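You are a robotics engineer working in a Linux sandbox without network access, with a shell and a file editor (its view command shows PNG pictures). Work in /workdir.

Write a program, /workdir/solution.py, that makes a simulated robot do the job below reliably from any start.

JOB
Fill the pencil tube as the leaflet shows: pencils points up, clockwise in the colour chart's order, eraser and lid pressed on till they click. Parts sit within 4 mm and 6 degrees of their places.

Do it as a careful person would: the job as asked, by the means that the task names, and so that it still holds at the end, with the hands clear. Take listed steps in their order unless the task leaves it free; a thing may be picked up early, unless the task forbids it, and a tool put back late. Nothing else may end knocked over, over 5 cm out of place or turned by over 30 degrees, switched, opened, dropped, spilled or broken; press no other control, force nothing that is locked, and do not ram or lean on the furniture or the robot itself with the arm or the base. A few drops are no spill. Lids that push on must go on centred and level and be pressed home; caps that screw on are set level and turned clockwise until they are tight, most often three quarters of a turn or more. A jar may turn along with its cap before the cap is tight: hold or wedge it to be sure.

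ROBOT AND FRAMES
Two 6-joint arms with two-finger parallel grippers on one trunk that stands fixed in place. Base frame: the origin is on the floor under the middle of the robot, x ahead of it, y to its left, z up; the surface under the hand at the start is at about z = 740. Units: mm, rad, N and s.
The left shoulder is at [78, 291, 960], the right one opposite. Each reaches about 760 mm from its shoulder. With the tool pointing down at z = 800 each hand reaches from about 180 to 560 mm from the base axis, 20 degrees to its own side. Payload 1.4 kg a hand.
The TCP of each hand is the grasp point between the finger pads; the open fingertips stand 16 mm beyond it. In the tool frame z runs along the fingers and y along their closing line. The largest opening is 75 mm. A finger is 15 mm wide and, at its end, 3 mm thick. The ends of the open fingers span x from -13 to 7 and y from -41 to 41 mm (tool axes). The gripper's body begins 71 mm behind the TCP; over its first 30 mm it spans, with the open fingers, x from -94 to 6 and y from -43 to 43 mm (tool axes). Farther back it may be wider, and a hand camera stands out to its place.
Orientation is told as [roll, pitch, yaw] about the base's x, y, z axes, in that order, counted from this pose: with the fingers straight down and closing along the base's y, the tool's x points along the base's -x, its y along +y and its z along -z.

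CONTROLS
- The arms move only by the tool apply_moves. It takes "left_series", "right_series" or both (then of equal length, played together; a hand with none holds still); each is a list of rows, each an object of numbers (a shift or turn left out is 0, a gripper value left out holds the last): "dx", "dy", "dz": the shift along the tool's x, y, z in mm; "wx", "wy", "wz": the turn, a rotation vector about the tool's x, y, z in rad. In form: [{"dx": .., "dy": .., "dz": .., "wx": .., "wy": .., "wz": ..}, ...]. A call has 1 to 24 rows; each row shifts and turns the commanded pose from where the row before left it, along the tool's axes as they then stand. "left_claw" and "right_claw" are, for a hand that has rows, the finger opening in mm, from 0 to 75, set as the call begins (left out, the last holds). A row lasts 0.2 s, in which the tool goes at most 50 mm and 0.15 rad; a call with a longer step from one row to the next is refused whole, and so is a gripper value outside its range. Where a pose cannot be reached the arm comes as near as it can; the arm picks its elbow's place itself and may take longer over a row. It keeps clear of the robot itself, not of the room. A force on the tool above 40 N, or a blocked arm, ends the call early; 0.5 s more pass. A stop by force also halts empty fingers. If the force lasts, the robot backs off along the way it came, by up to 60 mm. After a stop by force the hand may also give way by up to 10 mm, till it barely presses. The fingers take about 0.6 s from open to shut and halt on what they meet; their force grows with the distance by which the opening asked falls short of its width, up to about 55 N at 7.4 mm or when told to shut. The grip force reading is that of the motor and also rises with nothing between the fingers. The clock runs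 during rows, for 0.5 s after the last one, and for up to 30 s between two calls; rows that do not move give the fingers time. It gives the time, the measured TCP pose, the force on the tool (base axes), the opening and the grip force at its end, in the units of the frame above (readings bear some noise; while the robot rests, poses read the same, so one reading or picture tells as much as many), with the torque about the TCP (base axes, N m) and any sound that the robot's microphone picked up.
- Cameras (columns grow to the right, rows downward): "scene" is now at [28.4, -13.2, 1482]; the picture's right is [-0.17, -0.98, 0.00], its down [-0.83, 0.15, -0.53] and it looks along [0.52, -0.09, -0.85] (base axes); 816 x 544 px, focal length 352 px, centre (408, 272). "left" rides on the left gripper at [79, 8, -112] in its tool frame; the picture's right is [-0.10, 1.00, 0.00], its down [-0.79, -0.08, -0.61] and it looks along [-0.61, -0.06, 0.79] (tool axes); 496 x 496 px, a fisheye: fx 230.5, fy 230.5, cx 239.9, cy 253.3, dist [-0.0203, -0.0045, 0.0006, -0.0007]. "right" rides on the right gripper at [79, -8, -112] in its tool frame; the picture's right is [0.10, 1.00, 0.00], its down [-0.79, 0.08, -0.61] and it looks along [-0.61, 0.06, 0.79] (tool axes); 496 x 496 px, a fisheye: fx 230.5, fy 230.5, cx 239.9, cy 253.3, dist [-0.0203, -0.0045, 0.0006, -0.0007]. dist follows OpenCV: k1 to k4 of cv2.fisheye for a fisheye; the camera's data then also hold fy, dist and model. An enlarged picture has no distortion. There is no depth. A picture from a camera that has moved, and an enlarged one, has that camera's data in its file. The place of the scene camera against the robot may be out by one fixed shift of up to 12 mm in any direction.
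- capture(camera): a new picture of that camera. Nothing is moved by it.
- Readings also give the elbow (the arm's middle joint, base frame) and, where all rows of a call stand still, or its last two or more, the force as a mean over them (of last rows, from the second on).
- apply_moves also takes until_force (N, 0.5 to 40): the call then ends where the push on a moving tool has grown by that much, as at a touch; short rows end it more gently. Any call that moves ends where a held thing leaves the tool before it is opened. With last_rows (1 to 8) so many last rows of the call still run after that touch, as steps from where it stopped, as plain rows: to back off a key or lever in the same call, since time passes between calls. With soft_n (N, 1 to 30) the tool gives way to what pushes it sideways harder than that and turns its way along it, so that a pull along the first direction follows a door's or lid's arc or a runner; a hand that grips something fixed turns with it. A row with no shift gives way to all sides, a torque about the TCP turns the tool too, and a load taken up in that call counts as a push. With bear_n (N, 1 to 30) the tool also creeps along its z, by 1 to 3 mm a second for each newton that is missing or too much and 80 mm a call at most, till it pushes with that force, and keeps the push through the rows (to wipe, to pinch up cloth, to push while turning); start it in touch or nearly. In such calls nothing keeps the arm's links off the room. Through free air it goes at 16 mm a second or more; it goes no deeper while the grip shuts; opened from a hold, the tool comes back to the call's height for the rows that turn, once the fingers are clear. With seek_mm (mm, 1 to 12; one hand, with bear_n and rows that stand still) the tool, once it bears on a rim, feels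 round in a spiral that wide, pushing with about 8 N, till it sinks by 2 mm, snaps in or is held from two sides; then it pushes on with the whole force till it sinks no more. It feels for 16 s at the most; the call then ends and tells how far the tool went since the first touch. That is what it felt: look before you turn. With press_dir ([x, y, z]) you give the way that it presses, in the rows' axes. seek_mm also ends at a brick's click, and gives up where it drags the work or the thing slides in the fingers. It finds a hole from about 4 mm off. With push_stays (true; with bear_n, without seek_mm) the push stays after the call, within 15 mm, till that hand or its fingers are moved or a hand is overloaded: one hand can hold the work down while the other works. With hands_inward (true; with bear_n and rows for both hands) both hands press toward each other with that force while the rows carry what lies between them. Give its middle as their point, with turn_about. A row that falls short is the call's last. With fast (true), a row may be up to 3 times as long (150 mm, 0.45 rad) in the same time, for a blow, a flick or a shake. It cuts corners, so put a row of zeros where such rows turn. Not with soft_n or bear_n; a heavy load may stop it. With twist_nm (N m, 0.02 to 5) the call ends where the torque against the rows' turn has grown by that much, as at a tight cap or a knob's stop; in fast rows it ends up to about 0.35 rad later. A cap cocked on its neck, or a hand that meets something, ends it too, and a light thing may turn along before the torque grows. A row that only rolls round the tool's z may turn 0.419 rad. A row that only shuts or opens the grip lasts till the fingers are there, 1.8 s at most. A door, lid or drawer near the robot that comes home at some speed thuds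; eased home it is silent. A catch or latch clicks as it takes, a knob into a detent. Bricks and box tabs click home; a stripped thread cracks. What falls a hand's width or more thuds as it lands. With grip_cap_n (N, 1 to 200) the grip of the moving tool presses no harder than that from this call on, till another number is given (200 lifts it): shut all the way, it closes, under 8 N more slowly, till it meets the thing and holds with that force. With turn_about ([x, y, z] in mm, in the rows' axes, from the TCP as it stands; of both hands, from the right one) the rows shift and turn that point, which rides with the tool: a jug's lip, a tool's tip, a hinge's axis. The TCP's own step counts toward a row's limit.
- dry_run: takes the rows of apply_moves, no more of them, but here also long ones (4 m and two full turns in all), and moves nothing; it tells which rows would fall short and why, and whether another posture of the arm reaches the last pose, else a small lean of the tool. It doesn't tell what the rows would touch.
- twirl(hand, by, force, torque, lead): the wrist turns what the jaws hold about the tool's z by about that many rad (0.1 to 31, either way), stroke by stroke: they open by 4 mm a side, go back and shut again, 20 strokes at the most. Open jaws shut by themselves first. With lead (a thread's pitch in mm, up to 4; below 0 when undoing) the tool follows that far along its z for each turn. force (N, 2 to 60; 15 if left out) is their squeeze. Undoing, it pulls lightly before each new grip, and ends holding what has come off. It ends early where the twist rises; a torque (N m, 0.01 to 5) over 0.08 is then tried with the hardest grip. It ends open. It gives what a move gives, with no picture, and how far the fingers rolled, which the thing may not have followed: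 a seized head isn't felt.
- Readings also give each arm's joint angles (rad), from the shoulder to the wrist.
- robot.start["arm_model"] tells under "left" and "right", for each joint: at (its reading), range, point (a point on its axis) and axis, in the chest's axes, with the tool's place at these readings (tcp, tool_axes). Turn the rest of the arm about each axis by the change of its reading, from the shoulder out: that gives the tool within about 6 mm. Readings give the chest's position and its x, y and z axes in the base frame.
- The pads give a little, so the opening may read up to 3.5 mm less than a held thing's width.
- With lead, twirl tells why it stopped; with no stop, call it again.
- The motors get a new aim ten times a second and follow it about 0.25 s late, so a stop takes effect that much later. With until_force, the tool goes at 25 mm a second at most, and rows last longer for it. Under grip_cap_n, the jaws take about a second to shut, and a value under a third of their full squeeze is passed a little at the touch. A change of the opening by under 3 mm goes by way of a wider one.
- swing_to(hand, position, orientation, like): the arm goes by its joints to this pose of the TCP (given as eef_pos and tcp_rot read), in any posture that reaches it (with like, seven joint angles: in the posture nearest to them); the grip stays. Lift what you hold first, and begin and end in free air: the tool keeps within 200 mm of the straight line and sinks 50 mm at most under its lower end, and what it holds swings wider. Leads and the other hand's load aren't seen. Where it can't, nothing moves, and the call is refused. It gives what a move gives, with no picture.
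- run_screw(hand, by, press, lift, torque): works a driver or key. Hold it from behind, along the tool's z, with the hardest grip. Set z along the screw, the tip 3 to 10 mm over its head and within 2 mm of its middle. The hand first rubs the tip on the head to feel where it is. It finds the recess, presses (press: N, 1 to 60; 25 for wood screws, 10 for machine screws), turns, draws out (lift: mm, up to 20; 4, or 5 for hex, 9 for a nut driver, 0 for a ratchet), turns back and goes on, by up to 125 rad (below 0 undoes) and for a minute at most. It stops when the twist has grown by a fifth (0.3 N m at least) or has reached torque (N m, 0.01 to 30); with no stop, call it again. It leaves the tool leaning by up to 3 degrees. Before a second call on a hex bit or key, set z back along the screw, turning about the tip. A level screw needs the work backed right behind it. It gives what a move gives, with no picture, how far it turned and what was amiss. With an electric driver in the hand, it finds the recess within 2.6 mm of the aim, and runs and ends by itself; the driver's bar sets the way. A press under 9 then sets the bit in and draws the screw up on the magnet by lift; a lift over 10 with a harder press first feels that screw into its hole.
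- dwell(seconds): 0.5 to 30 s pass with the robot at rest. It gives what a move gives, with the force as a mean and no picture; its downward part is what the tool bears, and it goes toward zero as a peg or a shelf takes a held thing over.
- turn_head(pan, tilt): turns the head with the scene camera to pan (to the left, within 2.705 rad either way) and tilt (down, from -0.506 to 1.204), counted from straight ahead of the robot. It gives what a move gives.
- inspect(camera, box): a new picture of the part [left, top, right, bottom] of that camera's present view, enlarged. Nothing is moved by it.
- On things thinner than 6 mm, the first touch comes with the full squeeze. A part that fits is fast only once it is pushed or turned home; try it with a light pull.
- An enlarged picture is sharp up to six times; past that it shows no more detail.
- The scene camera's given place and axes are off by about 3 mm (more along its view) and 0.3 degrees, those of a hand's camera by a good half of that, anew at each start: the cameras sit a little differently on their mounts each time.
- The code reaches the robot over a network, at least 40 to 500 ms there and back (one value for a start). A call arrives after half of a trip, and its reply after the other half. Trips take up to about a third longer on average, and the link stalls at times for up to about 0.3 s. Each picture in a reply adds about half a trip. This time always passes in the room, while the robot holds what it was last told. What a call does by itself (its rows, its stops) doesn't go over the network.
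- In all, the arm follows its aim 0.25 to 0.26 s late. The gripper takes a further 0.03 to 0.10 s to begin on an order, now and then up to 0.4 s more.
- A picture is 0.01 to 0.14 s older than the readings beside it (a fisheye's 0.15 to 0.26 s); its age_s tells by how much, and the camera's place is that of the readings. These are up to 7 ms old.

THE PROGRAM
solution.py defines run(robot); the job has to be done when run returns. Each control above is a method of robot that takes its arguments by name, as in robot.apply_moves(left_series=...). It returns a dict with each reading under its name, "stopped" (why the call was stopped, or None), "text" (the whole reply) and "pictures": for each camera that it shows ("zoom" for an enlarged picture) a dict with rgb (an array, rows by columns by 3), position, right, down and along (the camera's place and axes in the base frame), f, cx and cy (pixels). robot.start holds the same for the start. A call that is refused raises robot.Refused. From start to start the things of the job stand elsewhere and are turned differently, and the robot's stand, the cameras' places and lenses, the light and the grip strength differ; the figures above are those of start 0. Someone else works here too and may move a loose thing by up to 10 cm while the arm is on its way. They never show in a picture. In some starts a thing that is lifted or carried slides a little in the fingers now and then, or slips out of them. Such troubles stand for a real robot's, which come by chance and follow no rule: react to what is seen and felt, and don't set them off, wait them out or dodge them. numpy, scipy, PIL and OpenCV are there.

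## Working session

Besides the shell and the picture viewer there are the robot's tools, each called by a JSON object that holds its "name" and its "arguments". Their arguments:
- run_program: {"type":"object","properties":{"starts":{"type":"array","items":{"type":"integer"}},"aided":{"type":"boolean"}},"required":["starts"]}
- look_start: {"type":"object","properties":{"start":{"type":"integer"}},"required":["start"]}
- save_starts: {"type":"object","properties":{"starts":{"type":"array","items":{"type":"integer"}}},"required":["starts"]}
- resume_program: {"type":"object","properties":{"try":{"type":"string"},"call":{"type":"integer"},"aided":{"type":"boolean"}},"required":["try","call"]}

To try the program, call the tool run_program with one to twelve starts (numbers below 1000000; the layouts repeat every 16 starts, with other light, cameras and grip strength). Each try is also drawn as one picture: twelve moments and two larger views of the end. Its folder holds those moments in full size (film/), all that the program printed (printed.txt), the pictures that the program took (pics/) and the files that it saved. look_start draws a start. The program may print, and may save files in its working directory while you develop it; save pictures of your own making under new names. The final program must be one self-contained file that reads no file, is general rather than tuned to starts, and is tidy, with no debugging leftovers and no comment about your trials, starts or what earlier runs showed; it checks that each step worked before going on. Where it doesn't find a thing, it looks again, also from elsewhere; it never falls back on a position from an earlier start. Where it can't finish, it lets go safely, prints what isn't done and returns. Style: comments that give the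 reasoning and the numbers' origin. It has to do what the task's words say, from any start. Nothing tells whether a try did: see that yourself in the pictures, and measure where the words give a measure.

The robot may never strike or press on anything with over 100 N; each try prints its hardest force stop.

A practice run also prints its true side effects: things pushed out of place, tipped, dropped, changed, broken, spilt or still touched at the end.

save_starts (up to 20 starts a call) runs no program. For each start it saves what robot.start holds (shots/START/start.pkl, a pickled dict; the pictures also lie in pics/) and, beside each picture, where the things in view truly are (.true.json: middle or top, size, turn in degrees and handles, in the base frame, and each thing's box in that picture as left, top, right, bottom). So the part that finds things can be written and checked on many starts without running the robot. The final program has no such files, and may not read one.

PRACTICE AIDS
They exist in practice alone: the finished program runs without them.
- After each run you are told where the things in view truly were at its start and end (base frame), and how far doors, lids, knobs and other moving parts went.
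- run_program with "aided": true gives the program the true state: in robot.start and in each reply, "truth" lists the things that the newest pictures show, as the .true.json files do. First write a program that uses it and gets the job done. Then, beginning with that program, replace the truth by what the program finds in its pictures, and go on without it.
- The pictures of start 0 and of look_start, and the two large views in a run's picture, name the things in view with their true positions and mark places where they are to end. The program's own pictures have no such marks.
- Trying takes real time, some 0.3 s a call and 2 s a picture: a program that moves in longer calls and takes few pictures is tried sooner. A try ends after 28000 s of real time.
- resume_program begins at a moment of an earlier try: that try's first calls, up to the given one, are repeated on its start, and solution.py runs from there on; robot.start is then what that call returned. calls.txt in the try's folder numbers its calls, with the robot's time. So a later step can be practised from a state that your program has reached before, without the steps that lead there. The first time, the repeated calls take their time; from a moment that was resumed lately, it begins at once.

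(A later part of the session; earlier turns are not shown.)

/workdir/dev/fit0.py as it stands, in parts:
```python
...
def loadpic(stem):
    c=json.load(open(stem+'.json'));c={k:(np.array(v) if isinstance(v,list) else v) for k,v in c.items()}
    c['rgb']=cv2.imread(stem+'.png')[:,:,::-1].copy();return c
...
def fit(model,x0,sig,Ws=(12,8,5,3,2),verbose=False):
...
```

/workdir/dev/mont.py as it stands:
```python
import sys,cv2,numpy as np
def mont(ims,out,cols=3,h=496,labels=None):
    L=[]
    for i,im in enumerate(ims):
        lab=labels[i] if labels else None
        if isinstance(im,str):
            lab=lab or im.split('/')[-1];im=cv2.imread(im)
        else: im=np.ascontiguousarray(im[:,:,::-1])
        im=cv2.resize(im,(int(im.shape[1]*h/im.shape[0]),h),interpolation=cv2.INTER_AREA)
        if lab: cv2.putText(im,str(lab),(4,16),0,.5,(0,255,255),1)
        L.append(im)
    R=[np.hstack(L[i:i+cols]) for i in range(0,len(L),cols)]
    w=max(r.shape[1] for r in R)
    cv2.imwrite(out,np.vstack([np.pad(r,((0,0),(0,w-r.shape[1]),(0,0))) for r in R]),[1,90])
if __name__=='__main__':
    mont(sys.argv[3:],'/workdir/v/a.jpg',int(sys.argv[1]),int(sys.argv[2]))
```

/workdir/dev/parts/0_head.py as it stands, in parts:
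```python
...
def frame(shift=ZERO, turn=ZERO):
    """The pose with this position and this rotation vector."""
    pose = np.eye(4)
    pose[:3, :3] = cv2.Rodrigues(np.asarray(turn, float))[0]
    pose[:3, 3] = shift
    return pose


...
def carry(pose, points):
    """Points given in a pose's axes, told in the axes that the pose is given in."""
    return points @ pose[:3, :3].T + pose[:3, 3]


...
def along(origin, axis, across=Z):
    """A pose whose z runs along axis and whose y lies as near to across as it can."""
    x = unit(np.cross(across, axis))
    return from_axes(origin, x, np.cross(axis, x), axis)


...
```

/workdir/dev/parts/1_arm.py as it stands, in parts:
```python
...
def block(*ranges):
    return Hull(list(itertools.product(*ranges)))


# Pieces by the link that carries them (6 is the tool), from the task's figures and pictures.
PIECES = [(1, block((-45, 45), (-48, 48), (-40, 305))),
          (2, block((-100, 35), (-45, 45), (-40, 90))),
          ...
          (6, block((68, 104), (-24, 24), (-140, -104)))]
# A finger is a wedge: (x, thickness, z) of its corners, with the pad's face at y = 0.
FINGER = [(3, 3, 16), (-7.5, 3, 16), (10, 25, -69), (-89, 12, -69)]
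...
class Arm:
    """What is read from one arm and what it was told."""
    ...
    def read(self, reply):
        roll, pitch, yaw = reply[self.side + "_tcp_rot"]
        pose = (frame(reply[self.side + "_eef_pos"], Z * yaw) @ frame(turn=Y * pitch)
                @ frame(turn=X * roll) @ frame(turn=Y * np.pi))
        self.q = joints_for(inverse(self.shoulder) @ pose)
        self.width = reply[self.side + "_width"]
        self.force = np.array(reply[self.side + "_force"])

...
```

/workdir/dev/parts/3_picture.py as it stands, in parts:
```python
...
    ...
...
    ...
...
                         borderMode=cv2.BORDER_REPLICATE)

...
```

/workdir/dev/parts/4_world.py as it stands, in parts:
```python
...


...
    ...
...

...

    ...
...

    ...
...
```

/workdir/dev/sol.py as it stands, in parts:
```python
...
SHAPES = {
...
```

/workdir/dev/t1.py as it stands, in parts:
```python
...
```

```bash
        for k in np.flatnonzero(abs(least) < slope):  # bands that turn away: straight flanks
            cosine, run = least[k] / slope[k], corners[k + 1] - corners[k]
            length = np.linalg.norm(run)
            count = int(min(length / 1.5, 4 + length / 12))
            for side in (1, -1):
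                out = toward * cosine + sideways * side * np.sqrt(1 - cosine ** 2)
                for r, z in corners[k] + run * (np.arange(count)[:, None] + 0.5) / max(count, 1):
                    yield (out * r + Z * z, unit(out * run[0] + Z * run[1]),
                           out * normals[k, 0] + Z * normals[k, 1], ZERO)
        angles = 2 * np.pi * (np.arange(self.ring_points) + 0.5) / self.ring_points
        outs = np.outer(np.cos(angles), toward) + np.outer(np.sin(angles), sideways)
        rounds = np.outer(np.cos(angles), sideways) - np.outer(np.sin(angles), toward)
        facing = slope[:, None] * np.cos(angles) > least[:, None]
        for k, (r, z, kind) in enumerate(profile[1:-1]):  # corners: arcs
            brink = facing[k] != facing[k + 1]
            normal = unit(normals[k] + normals[k + 1])
            for i in np.flatnonzero(brink | (facing[k] & (kind == LINE))):
                yield outs[i] * r + Z * z, rounds[i], (outs[i] * normal[0] + Z * normal[1]) * brink[i], ZERO

    def hides(self, points, eye, margin):
        """Which points (own axes) lie behind the part, grown by margin, as seen from eye."""
        inner, outer, foot, top = (self.shells + margin * np.array([-1, 1, -1, 1])).T[:, :, None]
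        ray = eye - points
        rise = np.where(abs(ray[:, 2]) < 1e-6, 1e-6, ray[:, 2])
        first, last = np.sort(np.clip([(foot - points[:, 2]) / rise, (top - points[:, 2]) / rise], 0, 1), axis=0)
        nearest = -(points[:, :2] * ray[:, :2]).sum(1) / ((ray[:, :2] ** 2).sum(1) + 1e-9)
        at_first, at_last, at_nearest = (np.linalg.norm(points[:, :2] + t[..., None] * ray[:, :2], axis=-1)
                                         for t in (first, last, np.clip(nearest, first, last)))
        return ((last > first) & (at_nearest < outer) & (np.maximum(at_first, at_last) > inner)).any(0)

    def distance(self, points):
        """The least distance of points (own axes) from the part, taken as solid."""
        _, outer, foot, top = self.shells.T[:, :, None]
        beside = np.hypot(points[:, 0], points[:, 1]) - outer
        beyond = np.maximum(foot - points[:, 2], points[:, 2] - top)
        return np.hypot(np.maximum(beside, 0), np.maximum(beyond, 0)).min()


def on_axis(*heights):
    return [(0, 0, z) for z in heights]


# Colours as red, green and blue over those of the table's wood in the same camera, which
# takes out the light and the camera's cast. All sizes were measured in enlarged pictures.
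COLOURS = {"red": (1.0, 0.25, 0.35), "orange": (1.2, 0.8, 0.35), "yellow": (1.2, 1.35, 0.4),
           "green": (0.3, 0.95, 0.55), "teal": (0.15, 1.0, 1.4), "blue": (0.25, 0.55, 1.8),
           "purple": (0.55, 0.4, 1.3), "pink": (1.2, 0.95, 1.8), "brown": (0.55, 0.45, 0.4),
           "black": (0.25, 0.32, 0.45), "stone": (0.7, 0.98, 1.3), "card": (1.05, 0.72, 0.3),
           "ivory": (1.1, 1.35, 1.65), "rubber": (0.7, 1.4, 1.2), "cedar": (1.15, 1.2, 1.15)}
# Clockwise from above, as the colour chart prints them and as steps 5 to 7 of the leaflet list them.
PENCILS = ("red", "orange", "yellow", "green", "teal", "blue", "purple", "pink", "brown", "black")
HOLES = circle(18.45, 80.0, 10)  # the holes' mouths in the insert, anticlockwise

SHAPES = {
    "holder": Shape([[(0, 0, SMOOTH), (57.0, 0, SMOOTH), (57.8, 1, SMOOTH), (57.8, 27, SMOOTH),
                      (57.4, 28.5, SMOOTH), (56.3, 29.6, SMOOTH), (54.8, 30, SMOOTH),
                      (30.7, 30, LINE), (29.8, 27, SMOOTH), (29.8, 9, LINE), (0, 9, SMOOTH)]],
                    [(30.7, 57.8, 0, 27), (30.7, 55.5, 27, 30)], [("stone", circle(44, 30, 12))]),
    "tube": Shape([[(0, 0, SMOOTH), (28.5, 0, SMOOTH), (28.5, 58, LINE), (28.5, 62, LINE),
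                    (28.5, 66, SMOOTH), (26.9, 66, SMOOTH), (26.9, 88, SMOOTH), (25.2, 88, LINE),
                    (25.2, 2, SMOOTH)]],
                  [(25.2, 28.5, 0, 66), (25.2, 26.9, 66, 88), (0, 25.2, 0, 2)],
                  [("card", np.vstack([circle(25.5, 84, 10)]))]),
    "insert": Shape([[(0, 0, SMOOTH), (24.6, 0, SMOOTH), (24.6, 80, LINE), (6, 80, SMOOTH),
                      (6, 104, SMOOTH), (2.6, 104, SMOOTH), (2.6, 111, SMOOTH), (0, 112, SMOOTH)]],
                    [(0, 24.6, 0, 80), (0, 6, 80, 104), (0, 2.6, 104, 112)],
                    [("ivory", on_axis(10, 20, 30, 40, 85, 92, 99))],
                    marks=[(hole, 5.5) for hole in HOLES]),
    "eraser": Shape([[(0, 0, SMOOTH), (8.4, 0, SMOOTH), (8.4, 22, SMOOTH), (7.9, 23.4, SMOOTH),
                      (6.4, 24, SMOOTH), (0, 24, SMOOTH)]],
                    [(0, 8.4, 0, 22), (0, 7, 22, 24)], [("rubber", on_axis(2, 7, 12, 17, 22))], ring_points=20),
    "lid": Shape([[(27.3, 0.5, SMOOTH), (29.3, 0.5, SMOOTH), (29.3, 5.5, LINE), (29.3, 6, SMOOTH)],
                  [(29.3, 113, SMOOTH), (29.3, 114, LINE), (29.3, 122, SMOOTH), (25.3, 122, LINE),
                   (25.3, 120, SMOOTH)]],
                 [(27.3, 29.3, 0.5, 5.5), (25.3, 29.3, 114, 122)], [("card", circle(27.3, 120, 12))]),
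}
# A pencil is six-sided, 7 mm over the flats and 8 over the corners, so its flanks are loose.
SHAPES.update({
    name: Shape([[(0, 0, SMOOTH), (3.8, 0, SMOOTH), (3.8, 159, LINE), (0.4, 175, SMOOTH), (0, 175, SMOOTH)]],
                [(0, 3.8, 0, 159), (0, 0.5, 159, 175)],
                [(name, on_axis(*np.linspace(4, 152, 12))), ("cedar", on_axis(164, 167))],
                ring_points=10, loose_edge=0.25) for name in PENCILS})

E
cat > 3_picture.py <<'E'

# ------------------------------------------------------------------ pictures

DIRECTIONS = 8  # edge directions that are told apart in the coarse search


def colour_features(tint):
    """Hue and brightness of colours, scaled so that shading moves them by about 1."""
    total = tint.sum(-1, keepdims=True) + 0.05
    return np.concatenate([tint / total / 0.07, np.log(total) / 0.5], axis=-1)


class Picture:
    """One picture, with its lens and the maps that the outline search reads."""

    def __init__(self, camera, data, wood=None):
        self.camera = camera
        self.pose = from_axes(data["position"], data["right"], data["down"], data["along"])
        self.pose = from_twist(twist_of(self.pose))  # the axes come rounded: square them up
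        self.focal, self.centre = data["f"], np.array([data["cx"], data["cy"]])
        self.fisheye = data["dist"] if data.get("model") == "fisheye" else None
        self.rgb = data["rgb"].astype(np.float32)
        self.size = np.array(self.rgb.shape[1::-1])
        self.wood = self.wood_colour() if wood is None else wood
        self.likenesses = {}

    def project(self, points):
        """Pixels of points given in the camera's axes."""
        across, depth = points[..., :2], np.maximum(points[..., 2:], 1)
        if self.fisheye is None:
            return across * (self.focal / depth) + self.centre
        radius = np.linalg.norm(across, axis=-1, keepdims=True) + 1e-9
        angle = np.arctan2(radius, depth)
        bent = angle * np.polyval([*self.fisheye[::-1], 1], angle ** 2)
        return across * (self.focal * bent / radius) + self.centre

    def shows(self, points, border=4):
        """Which points (camera's axes) fall into the picture; a fisheye ends 61 degrees out."""
        pixels = self.project(points)
        inside = ((pixels > border) & (pixels < self.size - 1 - border)).all(-1)
        return inside & (unit(points)[..., 2] > np.cos(np.radians(61)))

    def sample(self, pixels):
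        return cv2.remap(self.rgb, pixels.astype(np.float32), None, cv2.INTER_LINEAR,
                         borderMode=cv2.BORDER_REPLICATE)

    def wood_colour(self):
        """The usual colour among the warm, moderately saturated spots of the table in view."""
        spots = carry(inverse(self.pose), table_grid(10))
        colours = self.sample(self.project(spots[self.shows(spots)])[None])[0] + 1
        steps = -np.diff(np.log(colours), axis=1)
        return np.median(colours[((steps > 0.1) & (steps < 0.65)).all(1)], axis=0)

    @cached_property
    def features(self):
        return colour_features(cv2.GaussianBlur(self.rgb, (0, 0), 0.6) / self.wood)

    def likeness(self, colour):
        """Map of how like this colour the pixels are, 0 to 255."""
        if colour not in self.likenesses:
            gap = self.features - colour_features(np.float32(COLOURS[colour]))
            self.likenesses[colour] = (255 * np.exp(-0.5 * np.einsum("ijk,ijk->ij", gap, gap))).astype(np.uint8)
        return self.likenesses[colour]

    @cached_property
    def edge_maps(self):
        """For each direction, a map of how clearly an edge runs that way, 0 to 255."""
        smooth = cv2.GaussianBlur(self.rgb, (0, 0), 0.8)
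        dx, dy = (cv2.Sobel(smooth, -1, *order, scale=1 / 8) for order in ((1, 0), (0, 1)))
        xx, yy, xy = (np.einsum("ijk,ijk->ij", a, b) for a, b in ((dx, dx), (dy, dy), (dx, dy)))
        scale = 1 / (xx + yy + self.faint ** 2)
        plus, cross = (xx - yy) * scale, 2 * xy * scale  # the gradient's doubled angle
        doubled = 2 * np.pi * np.arange(DIRECTIONS) / DIRECTIONS
        return [cv2.addWeighted(plus, 400 * np.cos(a), cross, 400 * np.sin(a), -145, dtype=cv2.CV_8U)
                for a in doubled]

    @property
    def faint(self):
        """The gradient (levels per pixel) that the wood's grain and the noise reach."""
        return 0.018 * self.wood.mean()

    def edges_near(self, pixels, normals, reach):
        """For each pixel the offset along its normal to the likeliest edge, and its clearness."""
        offsets = np.arange(-np.ceil(reach) - 2, np.ceil(reach) + 2.1, 0.5)
        line = pixels[:, None] + offsets[:, None] * normals[:, None]
        tangents = (normals[:, ::-1] * [1, -1])[:, None]
        strip = np.mean([self.sample(line + k * tangents) for k in (-1.5, 0, 1.5)], axis=0)
        slope = 2 * np.linalg.norm(gaussian_filter1d(strip, 1.4, axis=1, order=1), axis=2)
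        before, here, after = slope[:, :-2], slope[:, 1:-1], slope[:, 2:]
        peak = (here >= before) & (here > after) & (abs(offsets[1:-1]) <= reach)
        best = np.argmax(peak * here * np.exp(-(offsets[1:-1] / reach) ** 2), axis=1)
        peak, before, here, after = (a[np.arange(len(best)), best] for a in (peak, before, here, after))
        between_samples = 0.25 * (before - after) / np.minimum(before - 2 * here + after, -1e-6)
        return ((offsets[1:-1][best] + between_samples) * peak,
                peak * here ** 2 / (here ** 2 + self.faint ** 2))


def table_grid(step):
    """Spots on the table wherever an arm could work, out to 780 mm from a shoulder."""
    x, y = np.meshgrid(np.arange(230, 800, step), np.arange(-720, 560, step))
    spots = np.column_stack([x.ravel(), y.ravel(), np.full(x.size, TABLE)])
    return spots[np.hypot(spots[:, 0] - 60, abs(spots[:, 1]) - 300) < 780]


def point_motions(outline):
    """How each outline point moves with a twist of its part; turning a round part moves none."""
    motions = np.zeros((len(outline.points), 3, 6))
    motions[:, :, :3] = np.eye(3)
    for k, (axis, arms) in enumerate(zip((X, Y, Z), (outline.points, outline.points, outline.spins))):
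        motions[:, :, 3 + k] = np.cross(axis, arms)
    return motions


def in_picture(picture, pose, outline):
    """Pixels and unit normals of an outline, and the normal shifts per twist and per swelling."""
    points = carry(pose, outline.points)
    pixels = picture.project(points)
    per_mm = np.stack([picture.project(points + 0.1 * axis) - pixels for axis in pose[:3, :3].T], axis=-1) / 0.1
    normals = unit(np.einsum("nij,nj->ni", per_mm, outline.tangents))[:, ::-1] * [1, -1]
    across = np.einsum("ni,nij->nj", normals, per_mm)
    swelling = np.sign((across * outline.outward).sum(1)) * np.linalg.norm(across, axis=1)
    return pixels, normals, np.einsum("nj,njk->nk", across, point_motions(outline)), swelling


class Template:
    """A part's outline and paint at one pose, to be scored at many poses near it."""

    def __init__(self, picture, pose, outline, paints):
        _, normals, self.shifts, _ = in_picture(picture, pose, outline)
        direction = np.round(np.arctan2(normals[:, 1], normals[:, 0]) * DIRECTIONS / np.pi) % DIRECTIONS
        self.picture = picture
        self.maps = picture.edge_maps + [picture.likeness(colour) for colour, _ in paints]
        self.layers = np.concatenate([direction] + [np.full(len(spots), DIRECTIONS + k)
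                                                    for k, (_, spots) in enumerate(paints)]).astype(int)
        points = np.vstack([outline.points] + [spots for _, spots in paints])
        painted = self.layers >= DIRECTIONS
        self.weights = np.where(painted, 0.3 / max(painted.sum(), 1), 0.7 / len(normals)) / 255
        spins = np.vstack([outline.spins, np.zeros((painted.sum(), 3))])
        self.points = carry(pose, points)
        self.motions = pose[:3, :3] @ point_motions(Outline(points, None, None, spins))

    def scores(self, twists, leeway):
        """0 to 1 for each twist, letting every point miss by up to leeway pixels."""
        moved = self.points + (twists @ self.motions.reshape(-1, 6).T).reshape(len(twists), -1, 3)
        pixels = np.clip(self.picture.project(moved) + 0.5, 0, self.picture.size - 1).astype(int)
        x, y = pixels[..., 0], pixels[..., 1]
        left, top = max(x.min() - leeway, 0), max(y.min() - leeway, 0)
        window = np.s_[top:y.max() + leeway + 1, left:x.max() + leeway + 1]
        brush = np.ones((2 * leeway + 1,) * 2, np.uint8)
        maps = np.array([cv2.dilate(layer[window], brush) for layer in self.maps])
        return maps[self.layers, y - top, x - left] @ self.weights

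    def search(self, covariance, count=1500):
        """The best twist within a covariance: a swarm of trials, drawn ever closer together."""
        random = np.random.default_rng(0)
        root = np.linalg.cholesky(covariance)
        modes = root @ np.linalg.svd(self.shifts @ root, full_matrices=False)[2].T
        sweep = np.percentile(abs(self.shifts @ modes), 95, axis=0) + 1e-9  # pixels per sigma
        leeway = 1
        while np.prod(np.maximum(2.5 * sweep / leeway, 1)) > count:
            leeway = int(leeway * 1.3) + 1
        count = int(np.clip(20 * np.prod(np.maximum(2.5 * sweep / leeway, 1)), 200, count))
        trials = 1.4 * random.standard_normal((count, len(sweep)))
        while True:
            merit = self.scores(trials @ modes.T, leeway) - 0.004 * (trials ** 2).sum(1)
            best = trials[np.argsort(-merit)[:count // 12]]
            if leeway == 0:
                return modes @ best[0]
            scatter = np.minimum(0.6 * leeway / sweep, 0.5) * random.standard_normal((11, *best.shape))
            trials, leeway = np.vstack([best, *(best + scatter)]), leeway // 2

E
cat > 4_world.py <<'E'

# ------------------------------------------------------------------ the estimate

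def spread(shift, turn):
    """Standard deviations of a twist, each half given as one number or as three."""
    return np.concatenate([np.broadcast_to(shift, 3), np.broadcast_to(turn, 3)]).astype(float)


# What is left of an arm's error beyond its base and joint offsets, and over how much
# joint travel (rad) that rest changes; fitted to hand pictures of parts at known places.
PLAY, PLAY_TRAVEL = spread(1.5, 0.005), 0.6
# No single picture is trusted beyond this, for the errors of the shapes and of the edges.
FIT_FLOOR = spread(0.12, 0.002)

Fit = namedtuple("Fit", "name camera quality count twist covariance prior gain start")


class World:
    """Kalman filter over a tree of frames: arms, tools, cameras and parts.

    Each frame is its parent's pose times a nominal offset times a small unknown twist.
    A tool's nominal offset comes from the joint readings plus unknown joint offsets.
    """

    def __init__(self, arms, pictures):
        self.arms = arms
        names = ["scene", *SHAPES] + [side + piece for side in arms
                                      for piece in ("", " base", " joints", " tool")]
        self.slot = {name: slice(6 * k, 6 * k + 6) for k, name in enumerate(names)}
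        self.state = np.zeros(6 * len(names))
        self.covariance = np.zeros((len(self.state),) * 2)
        self.parent, self.offset = {}, {}
        # Camera errors are the task's figures; the arms' were fitted to hand pictures.
        self.attach("scene", None, pictures["scene"].pose, spread(6, 0.006))
        for side, arm in arms.items():
            self.attach(side + " base", None, arm.shoulder, spread(4, 0.018))
            self.attach(side + " joints", None, np.eye(4), spread(0.022, 0.022))
            self.attach(side + " tool", side + " base", np.eye(4), PLAY)
            self.attach(side, side + " tool", pictures[side].pose, spread(1.7, 0.003))
            self.offset[side] = inverse(arm.shoulder @ chain(arm.q)[-1]) @ pictures[side].pose

    @property
    def parts(self):
        return [name for name in SHAPES if name in self.parent]

    def pose(self, name):
        if name is None:
            return np.eye(4)
        if name.endswith(" tool"):
            return self.links(self.arms[name[:-5]])[-1]
        return self.pose(self.parent[name]) @ self.offset[name] @ from_twist(self.state[self.slot[name]])

    def relative(self, name, other):
        return inverse(self.pose(other)) @ self.pose(name)

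    def links(self, arm, q=None):
        """True poses of an arm's links and tool at its present or at other joint readings."""
        base = self.pose(arm.side + " base")
        angles = (arm.q if q is None else q) + self.state[self.slot[arm.side + " joints"]]
        poses = [base @ link for link in chain(angles)]
        poses[-1] = poses[-1] @ from_twist(self.state[self.slot[arm.side + " tool"]])
        return poses

    def joints(self, arm, pose):
        """The joint readings at which the tool truly has this pose, or None."""
        play = from_twist(self.state[self.slot[arm.side + " tool"]])
        q = joints_for(inverse(self.pose(arm.side + " base")) @ pose @ inverse(play))
        return None if q is None else q - self.state[self.slot[arm.side + " joints"]]

    def joint_motions(self, arm):
        """The twist about the base's origin that each joint gives the tool, as columns."""
        return np.column_stack([adjoint(link)[:, 3:] @ axis for link, axis in zip(self.links(arm), AXES)])

    def sensitivity(self, name):
        """How a frame moves, as a twist about the base's origin, with each unknown."""
        if name is None:
            return np.zeros((6, len(self.state)))
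        matrix = self.sensitivity(self.parent[name])
        matrix[:, self.slot[name]] = adjoint(self.pose(name))
        if name.endswith(" tool"):
            matrix[:, self.slot[name[:-5] + " joints"]] = self.joint_motions(self.arms[name[:-5]])
        return matrix

    def doubt(self, name, other):
        """Covariance of a frame's pose against another's, in its own axes, and its sensitivity."""
        matrix = adjoint(inverse(self.pose(name))) @ (self.sensitivity(name) - self.sensitivity(other))
        return matrix @ self.covariance @ matrix.T, matrix

    def attach(self, name, parent, pose, deviations, about=None):
        """Start a frame afresh at a pose, riding on parent."""
        slot = self.slot[name]
        self.parent[name], self.offset[name] = parent, inverse(self.pose(parent)) @ pose
        self.state[slot] = self.covariance[slot] = self.covariance[:, slot] = 0
        self.loosen(name, deviations, about)

    def loosen(self, name, deviations, about=None):
        """Allow for an unseen motion, told in the frame's own axes or in those of about."""
        root = np.diag(deviations)
        if about is not None:
            root = adjoint(inverse(self.pose(name)) @ about) @ root
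        self.covariance[self.slot[name], self.slot[name]] += root @ root.T

    def forget(self, name):
        self.parent.pop(name, None)

    def travelled(self, arm, step):
        """An arm has moved: what was known of its play fades."""
        kept, slot = np.exp(-np.linalg.norm(step) / PLAY_TRAVEL), self.slot[arm.side + " tool"]
        self.state[slot] *= kept
        self.covariance[slot] *= kept
        self.covariance[:, slot] *= kept
        self.loosen(arm.side + " tool", PLAY * np.sqrt(1 - kept ** 2))
        # The first joint has 0.003 rad of backlash each way, which its reading does not show.
        self.loosen(arm.side + " joints", np.eye(6)[0] * min(abs(step[0]), 0.002))

    # -- what is in the way

    def pieces(self, arm, q=None, opening=None):
        """Poses and hulls of an arm's pieces."""
        links = self.links(arm, q)
        half = (arm.width if opening is None else opening) / 2
        return ([(links[k], hull) for k, hull in PIECES]
                + [(links[-1] @ frame(Y * side * half), hull) for side, hull in FINGERS.items()])

    def blinds(self, camera):
        """A test for points that the robot or another part hides from a camera."""
        eye, faces = self.pose(camera)[:3, 3], []
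        for arm in self.arms.values():
            margin = 1.5 if arm.side == camera else 4  # a hand's own fingers are known best
            faces += [hull.faces @ inverse(pose) - [0, 0, 0, margin] for pose, hull in self.pieces(arm)]
        faces = np.array([f for f in faces if (f @ [*eye, 1]).max() > 0])  # not the camera's own case
        at_eye = faces @ [*eye, 1]
        parts = {name: inverse(self.pose(name)) for name in self.parts}

        def hidden(points, own):
            at_point = np.einsum("hfk,nk->nhf", faces[..., :3], points) + faces[..., 3]
            crossing = at_point / (at_point - at_eye + 1e-9)
            enters = np.where(at_point > 0, np.where(at_eye > 0, 2, crossing), 0).max(-1)
            leaves = np.where(at_eye > 0, np.where(at_point > 0, -1, crossing), 1).min(-1)
            mask = (enters < leaves).any(-1)
            for name, back in parts.items():
                if name != own:
                    mask |= SHAPES[name].hides(carry(back, points), carry(back, eye), 0.8)
            return mask
        return hidden

    # -- measuring

    def visible(self, picture, name, pose, hidden):
        """The outline and the paint of a part at a pose (camera's axes) that a picture can show."""
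        shape, eye, camera = SHAPES[name], inverse(pose)[:3, 3], self.pose(picture.camera)

        def seen(points):
            return picture.shows(carry(pose, points)) & ~hidden(carry(camera @ pose, points), name)

        outline = shape.outline(eye)
        keep = seen(outline.points) & ~shape.hides(outline.points, eye, -0.5)
        paints = [(colour, spots[seen(spots)]) for colour, spots in shape.paints]
        return Outline(*(a[keep] for a in outline)), paints

    def fit(self, picture, name):
        """Fit a part's outline to a picture without changing the estimate; None if out of sight."""
        start = self.relative(name, picture.camera)
        prior, matrix = self.doubt(name, picture.camera)
        prior += np.diag(FIT_FLOOR ** 2)
        hidden = self.blinds(picture.camera)
        outline, paints = self.visible(picture, name, start, hidden)
        if len(outline.points) < 10:
            return None
        twist = Template(picture, start, outline, paints).search(prior)
        # The seventh unknown is a swelling of the whole outline, by blur or by a pencil's roll.
        unknown, stiffness = np.append(twist, 0), np.zeros((7, 7))
        stiffness[:6, :6] = np.linalg.inv(prior)
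        for reach in (3.0, 2.0):
            pose = start @ from_twist(unknown[:6])
            outline, paints = self.visible(picture, name, pose, hidden)
            if len(outline.points) < 10:
                return None
            pixels, normals, shifts, swelling = in_picture(picture, pose, outline)
            per_mm = np.linalg.norm(shifts[:, :3], axis=1).mean()
            loose = SHAPES[name].loose_edge
            stiffness[6, 6] = 1 / (loose ** 2 + (0.1 / per_mm) ** 2)
            slopes = np.column_stack([shifts, swelling])
            swollen = pixels + normals * (swelling * unknown[6])[:, None]
            offsets, clearness = picture.edges_near(swollen, normals, reach + (0.1 + loose) * per_mm)
            wanted, tolerance = offsets + slopes @ unknown, 0.6 + 0.08 * per_mm
            for widening in (3, 2, 1.4, 1, 1):
                misses = (wanted - slopes @ unknown) / (tolerance * widening)
                weights = clearness / (1 + misses ** 2) ** 2
                normal = stiffness + slopes.T * weights @ slopes / tolerance ** 2
                unknown = np.linalg.solve(normal, slopes.T * weights @ wanted / tolerance ** 2)
        quality = np.mean(clearness * (abs(wanted - slopes @ unknown) < 1.3 * tolerance))
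        colour, spots = paints[0]
        if len(spots):  # a part of the wrong colour counts half at best
            x, y = picture.project(carry(pose, spots)).round().astype(int).T
            quality *= np.interp(np.mean(picture.likeness(colour)[y, x]) / 255, (0, 0.25), (0.5, 1))
        gain = self.covariance @ matrix.T @ stiffness[:6, :6]
        return Fit(name, picture.camera, quality, len(pixels), unknown[:6],
                   np.linalg.inv(normal)[:6, :6], prior, gain, start)

    def accept(self, fit):
        """Take a fit into the estimate. A second step makes up for the curvature of large turns."""
        matrix = self.doubt(fit.name, fit.camera)[1]
        goal = fit.start @ from_twist(matrix @ fit.gain @ fit.twist)
        self.state += fit.gain @ fit.twist
        self.state += fit.gain @ twist_of(inverse(self.relative(fit.name, fit.camera)) @ goal)
        self.covariance -= fit.gain @ (fit.prior - fit.covariance) @ fit.gain.T
        self.covariance = (self.covariance + self.covariance.T) / 2

E
cd ..; cat > build.sh <<'E'
#!/bin/bash
cd /workdir/dev; cat parts/*.py > sol.py
E
chmod +x build.sh; ./build.sh; cat > t1.py <<'E'
from sol import *
import pickle,json,time
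from mont import mont
np.set_printoptions(precision=3,suppress=True,linewidth=200)
def draw(w,pic,names=(),robot=False,scale=1):
    im=cv2.resize(np.clip(pic.rgb*(170/pic.wood[0]),0,255).astype(np.uint8),None,fx=scale,fy=scale,interpolation=cv2.INTER_CUBIC);back=inverse(w.pose(pic.camera))
    P=lambda p:tuple(((p+.5)*scale*16-8).astype(int).clip(-1e6,1e6).astype(int))
    if robot:
        for arm in w.arms.values():
            for T,h in w.pieces(arm):
                c=carry(back@T,h.skin)
                if c[:,2].min()>20: cv2.polylines(im,[cv2.convexHull((pic.project(c)*scale).astype(np.int32))],True,(255,0,255),1)
    hid=w.blinds(pic.camera)
    for n in names:
        T=w.relative(n,pic.camera);o,pa=w.visible(pic,n,T,hid)
        for p in pic.project(carry(T,o.points)): cv2.circle(im,P(p),17,(0,255,255),-1,cv2.LINE_AA,4)
    return im
if __name__=='__main__':
    ims=[]
    for s in(0,5):
        st=pickle.load(open(f'../shots/{s}/start.pkl','rb'))
        arms={k:Arm(k,st) for k in('left','right')};pics={k:Picture(k,v) for k,v in st['pictures'].items()}
        w=World(arms,pics);print({k:p.wood for k,p in pics.items()},w.offset['right'])
        ims+=[draw(w,pics[k],robot=True,scale=2) for k in('scene','right')]
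    mont(ims,'../v/a.jpg',2,750)
E
python3 t1.py
```

```text
{'scene': array([119.094, 100.656,  70.844], dtype=float32), 'right': array([141.781, 108.536,  70.922], dtype=float32), 'left': array([133.346, 106.627,  74.587], dtype=float32)} [[   0.099   -0.787   -0.61    79.212]
 [   0.995    0.078    0.06    -7.723]
 [   0.001   -0.613    0.79  -112.852]
 [   0.       0.       0.       1.   ]]
{'scene': array([131.594, 104.719,  72.406], dtype=float32), 'right': array([157.125, 120.182,  80.618], dtype=float32), 'left': array([139.022, 105.687,  70.95 ], dtype=float32)} [[   0.099   -0.788   -0.608   78.788]
 [   0.995    0.078    0.06    -7.643]
 [   0.      -0.611    0.791 -112.514]
 [   0.       0.       0.       1.   ]]
```

View /workdir/v/a.jpg

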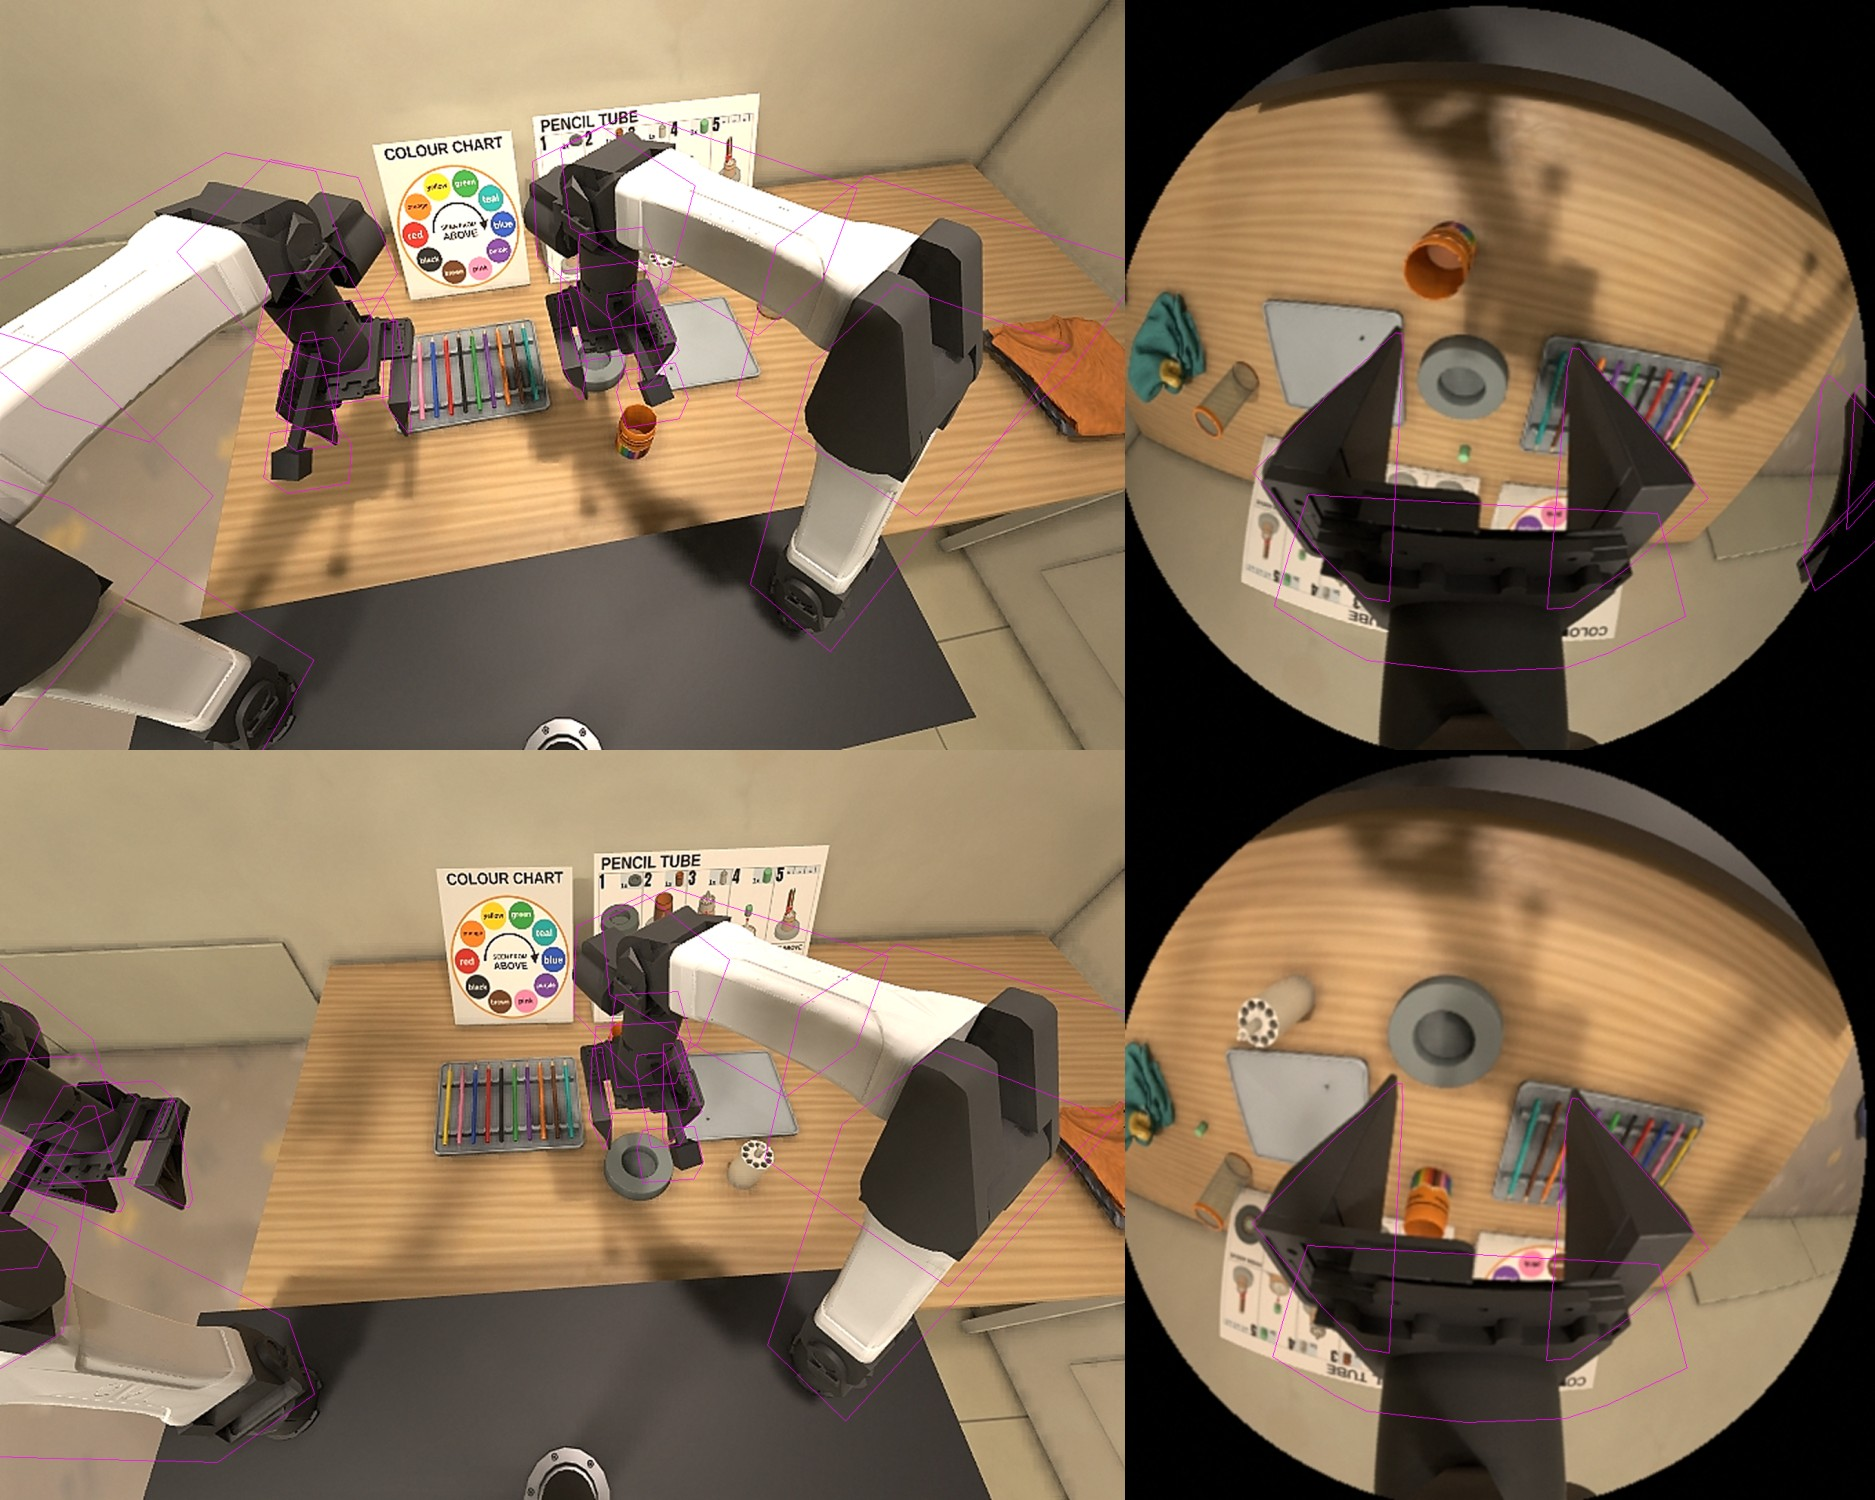

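```bash
cd /workdir/dev; python3 - <<'E'
import re
p='parts/1_arm.py';s=open(p).read()
a=s.index('PIECES = [');b=s.index('# A finger is a wedge')
s=s[:a]+'''PIECES = [(1, block((-33, 33), (-35, 35), (-30, 290))),
          (2, block((-88, 28), (-34, 34), (-28, 70))),
          (2, block((-86, -34), (-27, 27), (70, 272))),
          (3, block((-70, 30), (-32, 32), (0, 102))),
          (6, block((-74, -14), (-30, 30), (-166, -95))),
          (6, block((-94, 6), (-46, 46), (-101, -70))),
          (6, block((-22, 75), (-12, 12), (-134, -120))),
          (6, block((70, 102), (-21, 21), (-137, -106)))]
'''+s[b:]
open(p,'w').write(s)
E
./build.sh; cat > t2.py <<'E'
from t1 import *
from fit0 import loadpic
import glob
st=pickle.load(open(f'../shots/2/start.pkl','rb'))
arms={k:Arm(k,st) for k in('left','right')};pics={k:Picture(k,v) for k,v in st['pictures'].items()}
w=World(arms,pics)
O=dict(holder=[459,-99,740],tube=[550,-284,746],insert=[378,-262,740],lid=[422,-488,740],eraser=[649,-183,740])
for n,p in O.items(): w.attach(n,None,frame(np.array(p)+[3,-3,0],Z*np.radians(13+5 if n=='insert' else 0)),spread((5,5,.2 if n=='holder' else 3),(.002,.002,.1)))
order='teal brown orange purple green black red blue pink yellow'.split()
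for i,n in enumerate(order): w.attach(n,None,along(np.array([520-87.5+3,7+24*i-2,761.4]),X,Y),spread((1,4,5),(.02,.005,.01)))
ims=[]
for f,names in(('007',['holder']),('008',['tube']),('009',['insert']),('010',['lid']),('011',['eraser']),('006',order)):
    pic=Picture('scene',loadpic(f'../runs/002_start2/pics/{f}_zoom'),pics['scene'].wood)
    for n in names:
        t=time.time();fit=w.fit(pic,n)
        if fit is None: print(n,'hidden');continue
        w.accept(fit);print(n,round(fit.quality,2),fit.count,w.pose(n)[:3,3],np.sqrt(np.diag(fit.covariance)),round(time.time()-t,2))
        T=w.relative(n,'scene');print('    ',[(c,(np.median(pic.sample(pic.project(carry(T,s))[None])[0],0)/pic.wood).round(2)) for c,s in SHAPES[n].paints])
    ims.append(draw(w,pic,names))
print(w.state[w.slot['scene']])
mont(ims,'../v/a.jpg',3,430)
E
python3 t2.py
```

```text
holder 0.72 122 [ 462.257 -102.159  740.001] [0.437 0.097 0.674 0.003 0.003 0.1  ] 0.68
     [('stone', array([0.65, 0.83, 1.1 ], dtype=float32))]
tube 0.6 160 [ 552.157 -286.438  746.681] [0.549 0.272 0.751 0.001 0.002 0.1  ] 0.61
     [('card', array([0.94, 0.61, 0.2 ], dtype=float32))]
insert 0.87 224 [ 382.104 -265.359  736.233] [0.302 0.311 0.708 0.001 0.001 0.002] 0.48
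     [('ivory', array([0.91, 1.02, 1.22], dtype=float32))]
lid 0.93 125 [ 422.221 -487.865  743.585] [0.304 0.343 0.553 0.001 0.001 0.1  ] 0.43
     [('card', array([0.69, 0.48, 0.22], dtype=float32))]
eraser 0.78 30 [ 653.659 -186.358  737.085] [1.923 0.468 2.223 0.003 0.003 0.1  ] 0.22
     [('rubber', array([0.57, 0.98, 0.93], dtype=float32))]
teal 0.73 58 [431.334   5.191 761.136] [1.159 0.168 0.742 0.001 0.003 0.01 ] 0.49
     [('teal', array([0.21, 0.87, 1.17], dtype=float32)), ('cedar', array([0.96, 1.06, 1.1 ], dtype=float32))]
brown 0.77 58 [432.002  28.554 761.311] [1.167 0.189 0.8   0.001 0.004 0.01 ] 0.3
     [('brown', array([0.5 , 0.38, 0.32], dtype=float32)), ('cedar', array([1.02, 1.02, 1.  ], dtype=float32))]
orange 0.82 58 [432.438  52.698 761.346] [1.167 0.197 0.747 0.001 0.003 0.01 ] 0.34
     [('orange', array([1.1, 0.7, 0.3], dtype=float32)), ('cedar', array([1.06, 1.01, 0.94], dtype=float32))]
purple 0.79 58 [432.858  76.811 761.308] [1.173 0.225 0.742 0.001 0.003 0.01 ] 0.43
     [('purple', array([0.55, 0.39, 1.17], dtype=float32)), ('cedar', array([1.04, 1.04, 1.18], dtype=float32))]
green 0.84 58 [433.248 100.819 761.348] [1.18  0.252 0.747 0.001 0.003 0.01 ] 0.3
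     [('green', array([0.32, 0.9 , 0.54], dtype=float32)), ('cedar', array([1.05, 1.14, 1.11], dtype=float32))]
black 0.81 58 [433.398 124.861 761.423] [1.184 0.293 0.741 0.001 0.003 0.01 ] 0.18
     [('black', array([0.25, 0.29, 0.35], dtype=float32)), ('cedar', array([1.07, 1.11, 1.14], dtype=float32))]
red 0.85 58 [438.765 148.978 761.368] [1.191 0.327 0.772 0.001 0.003 0.01 ] 0.12
     [('red', array([1.05, 0.34, 0.36], dtype=float32)), ('cedar', array([1.1 , 1.1 , 1.09], dtype=float32))]
blue 0.82 58 [438.819 173.108 761.266] [1.198 0.366 0.763 0.001 0.003 0.01 ] 0.31
     [('blue', array([0.27, 0.53, 1.54], dtype=float32)), ('cedar', array([1.1, 1.1, 1.1], dtype=float32))]
pink 0.42 52 [434.836 193.05  761.345] [1.208 0.461 0.835 0.002 0.004 0.01 ] 0.25
     [('pink', array([0.54, 0.66, 0.93], dtype=float32)), ('cedar', array([0.63, 0.78, 1.08], dtype=float32))]
yellow hidden
[ 0.801 -4.178  0.629 -0.005 -0.005  0.002]
```

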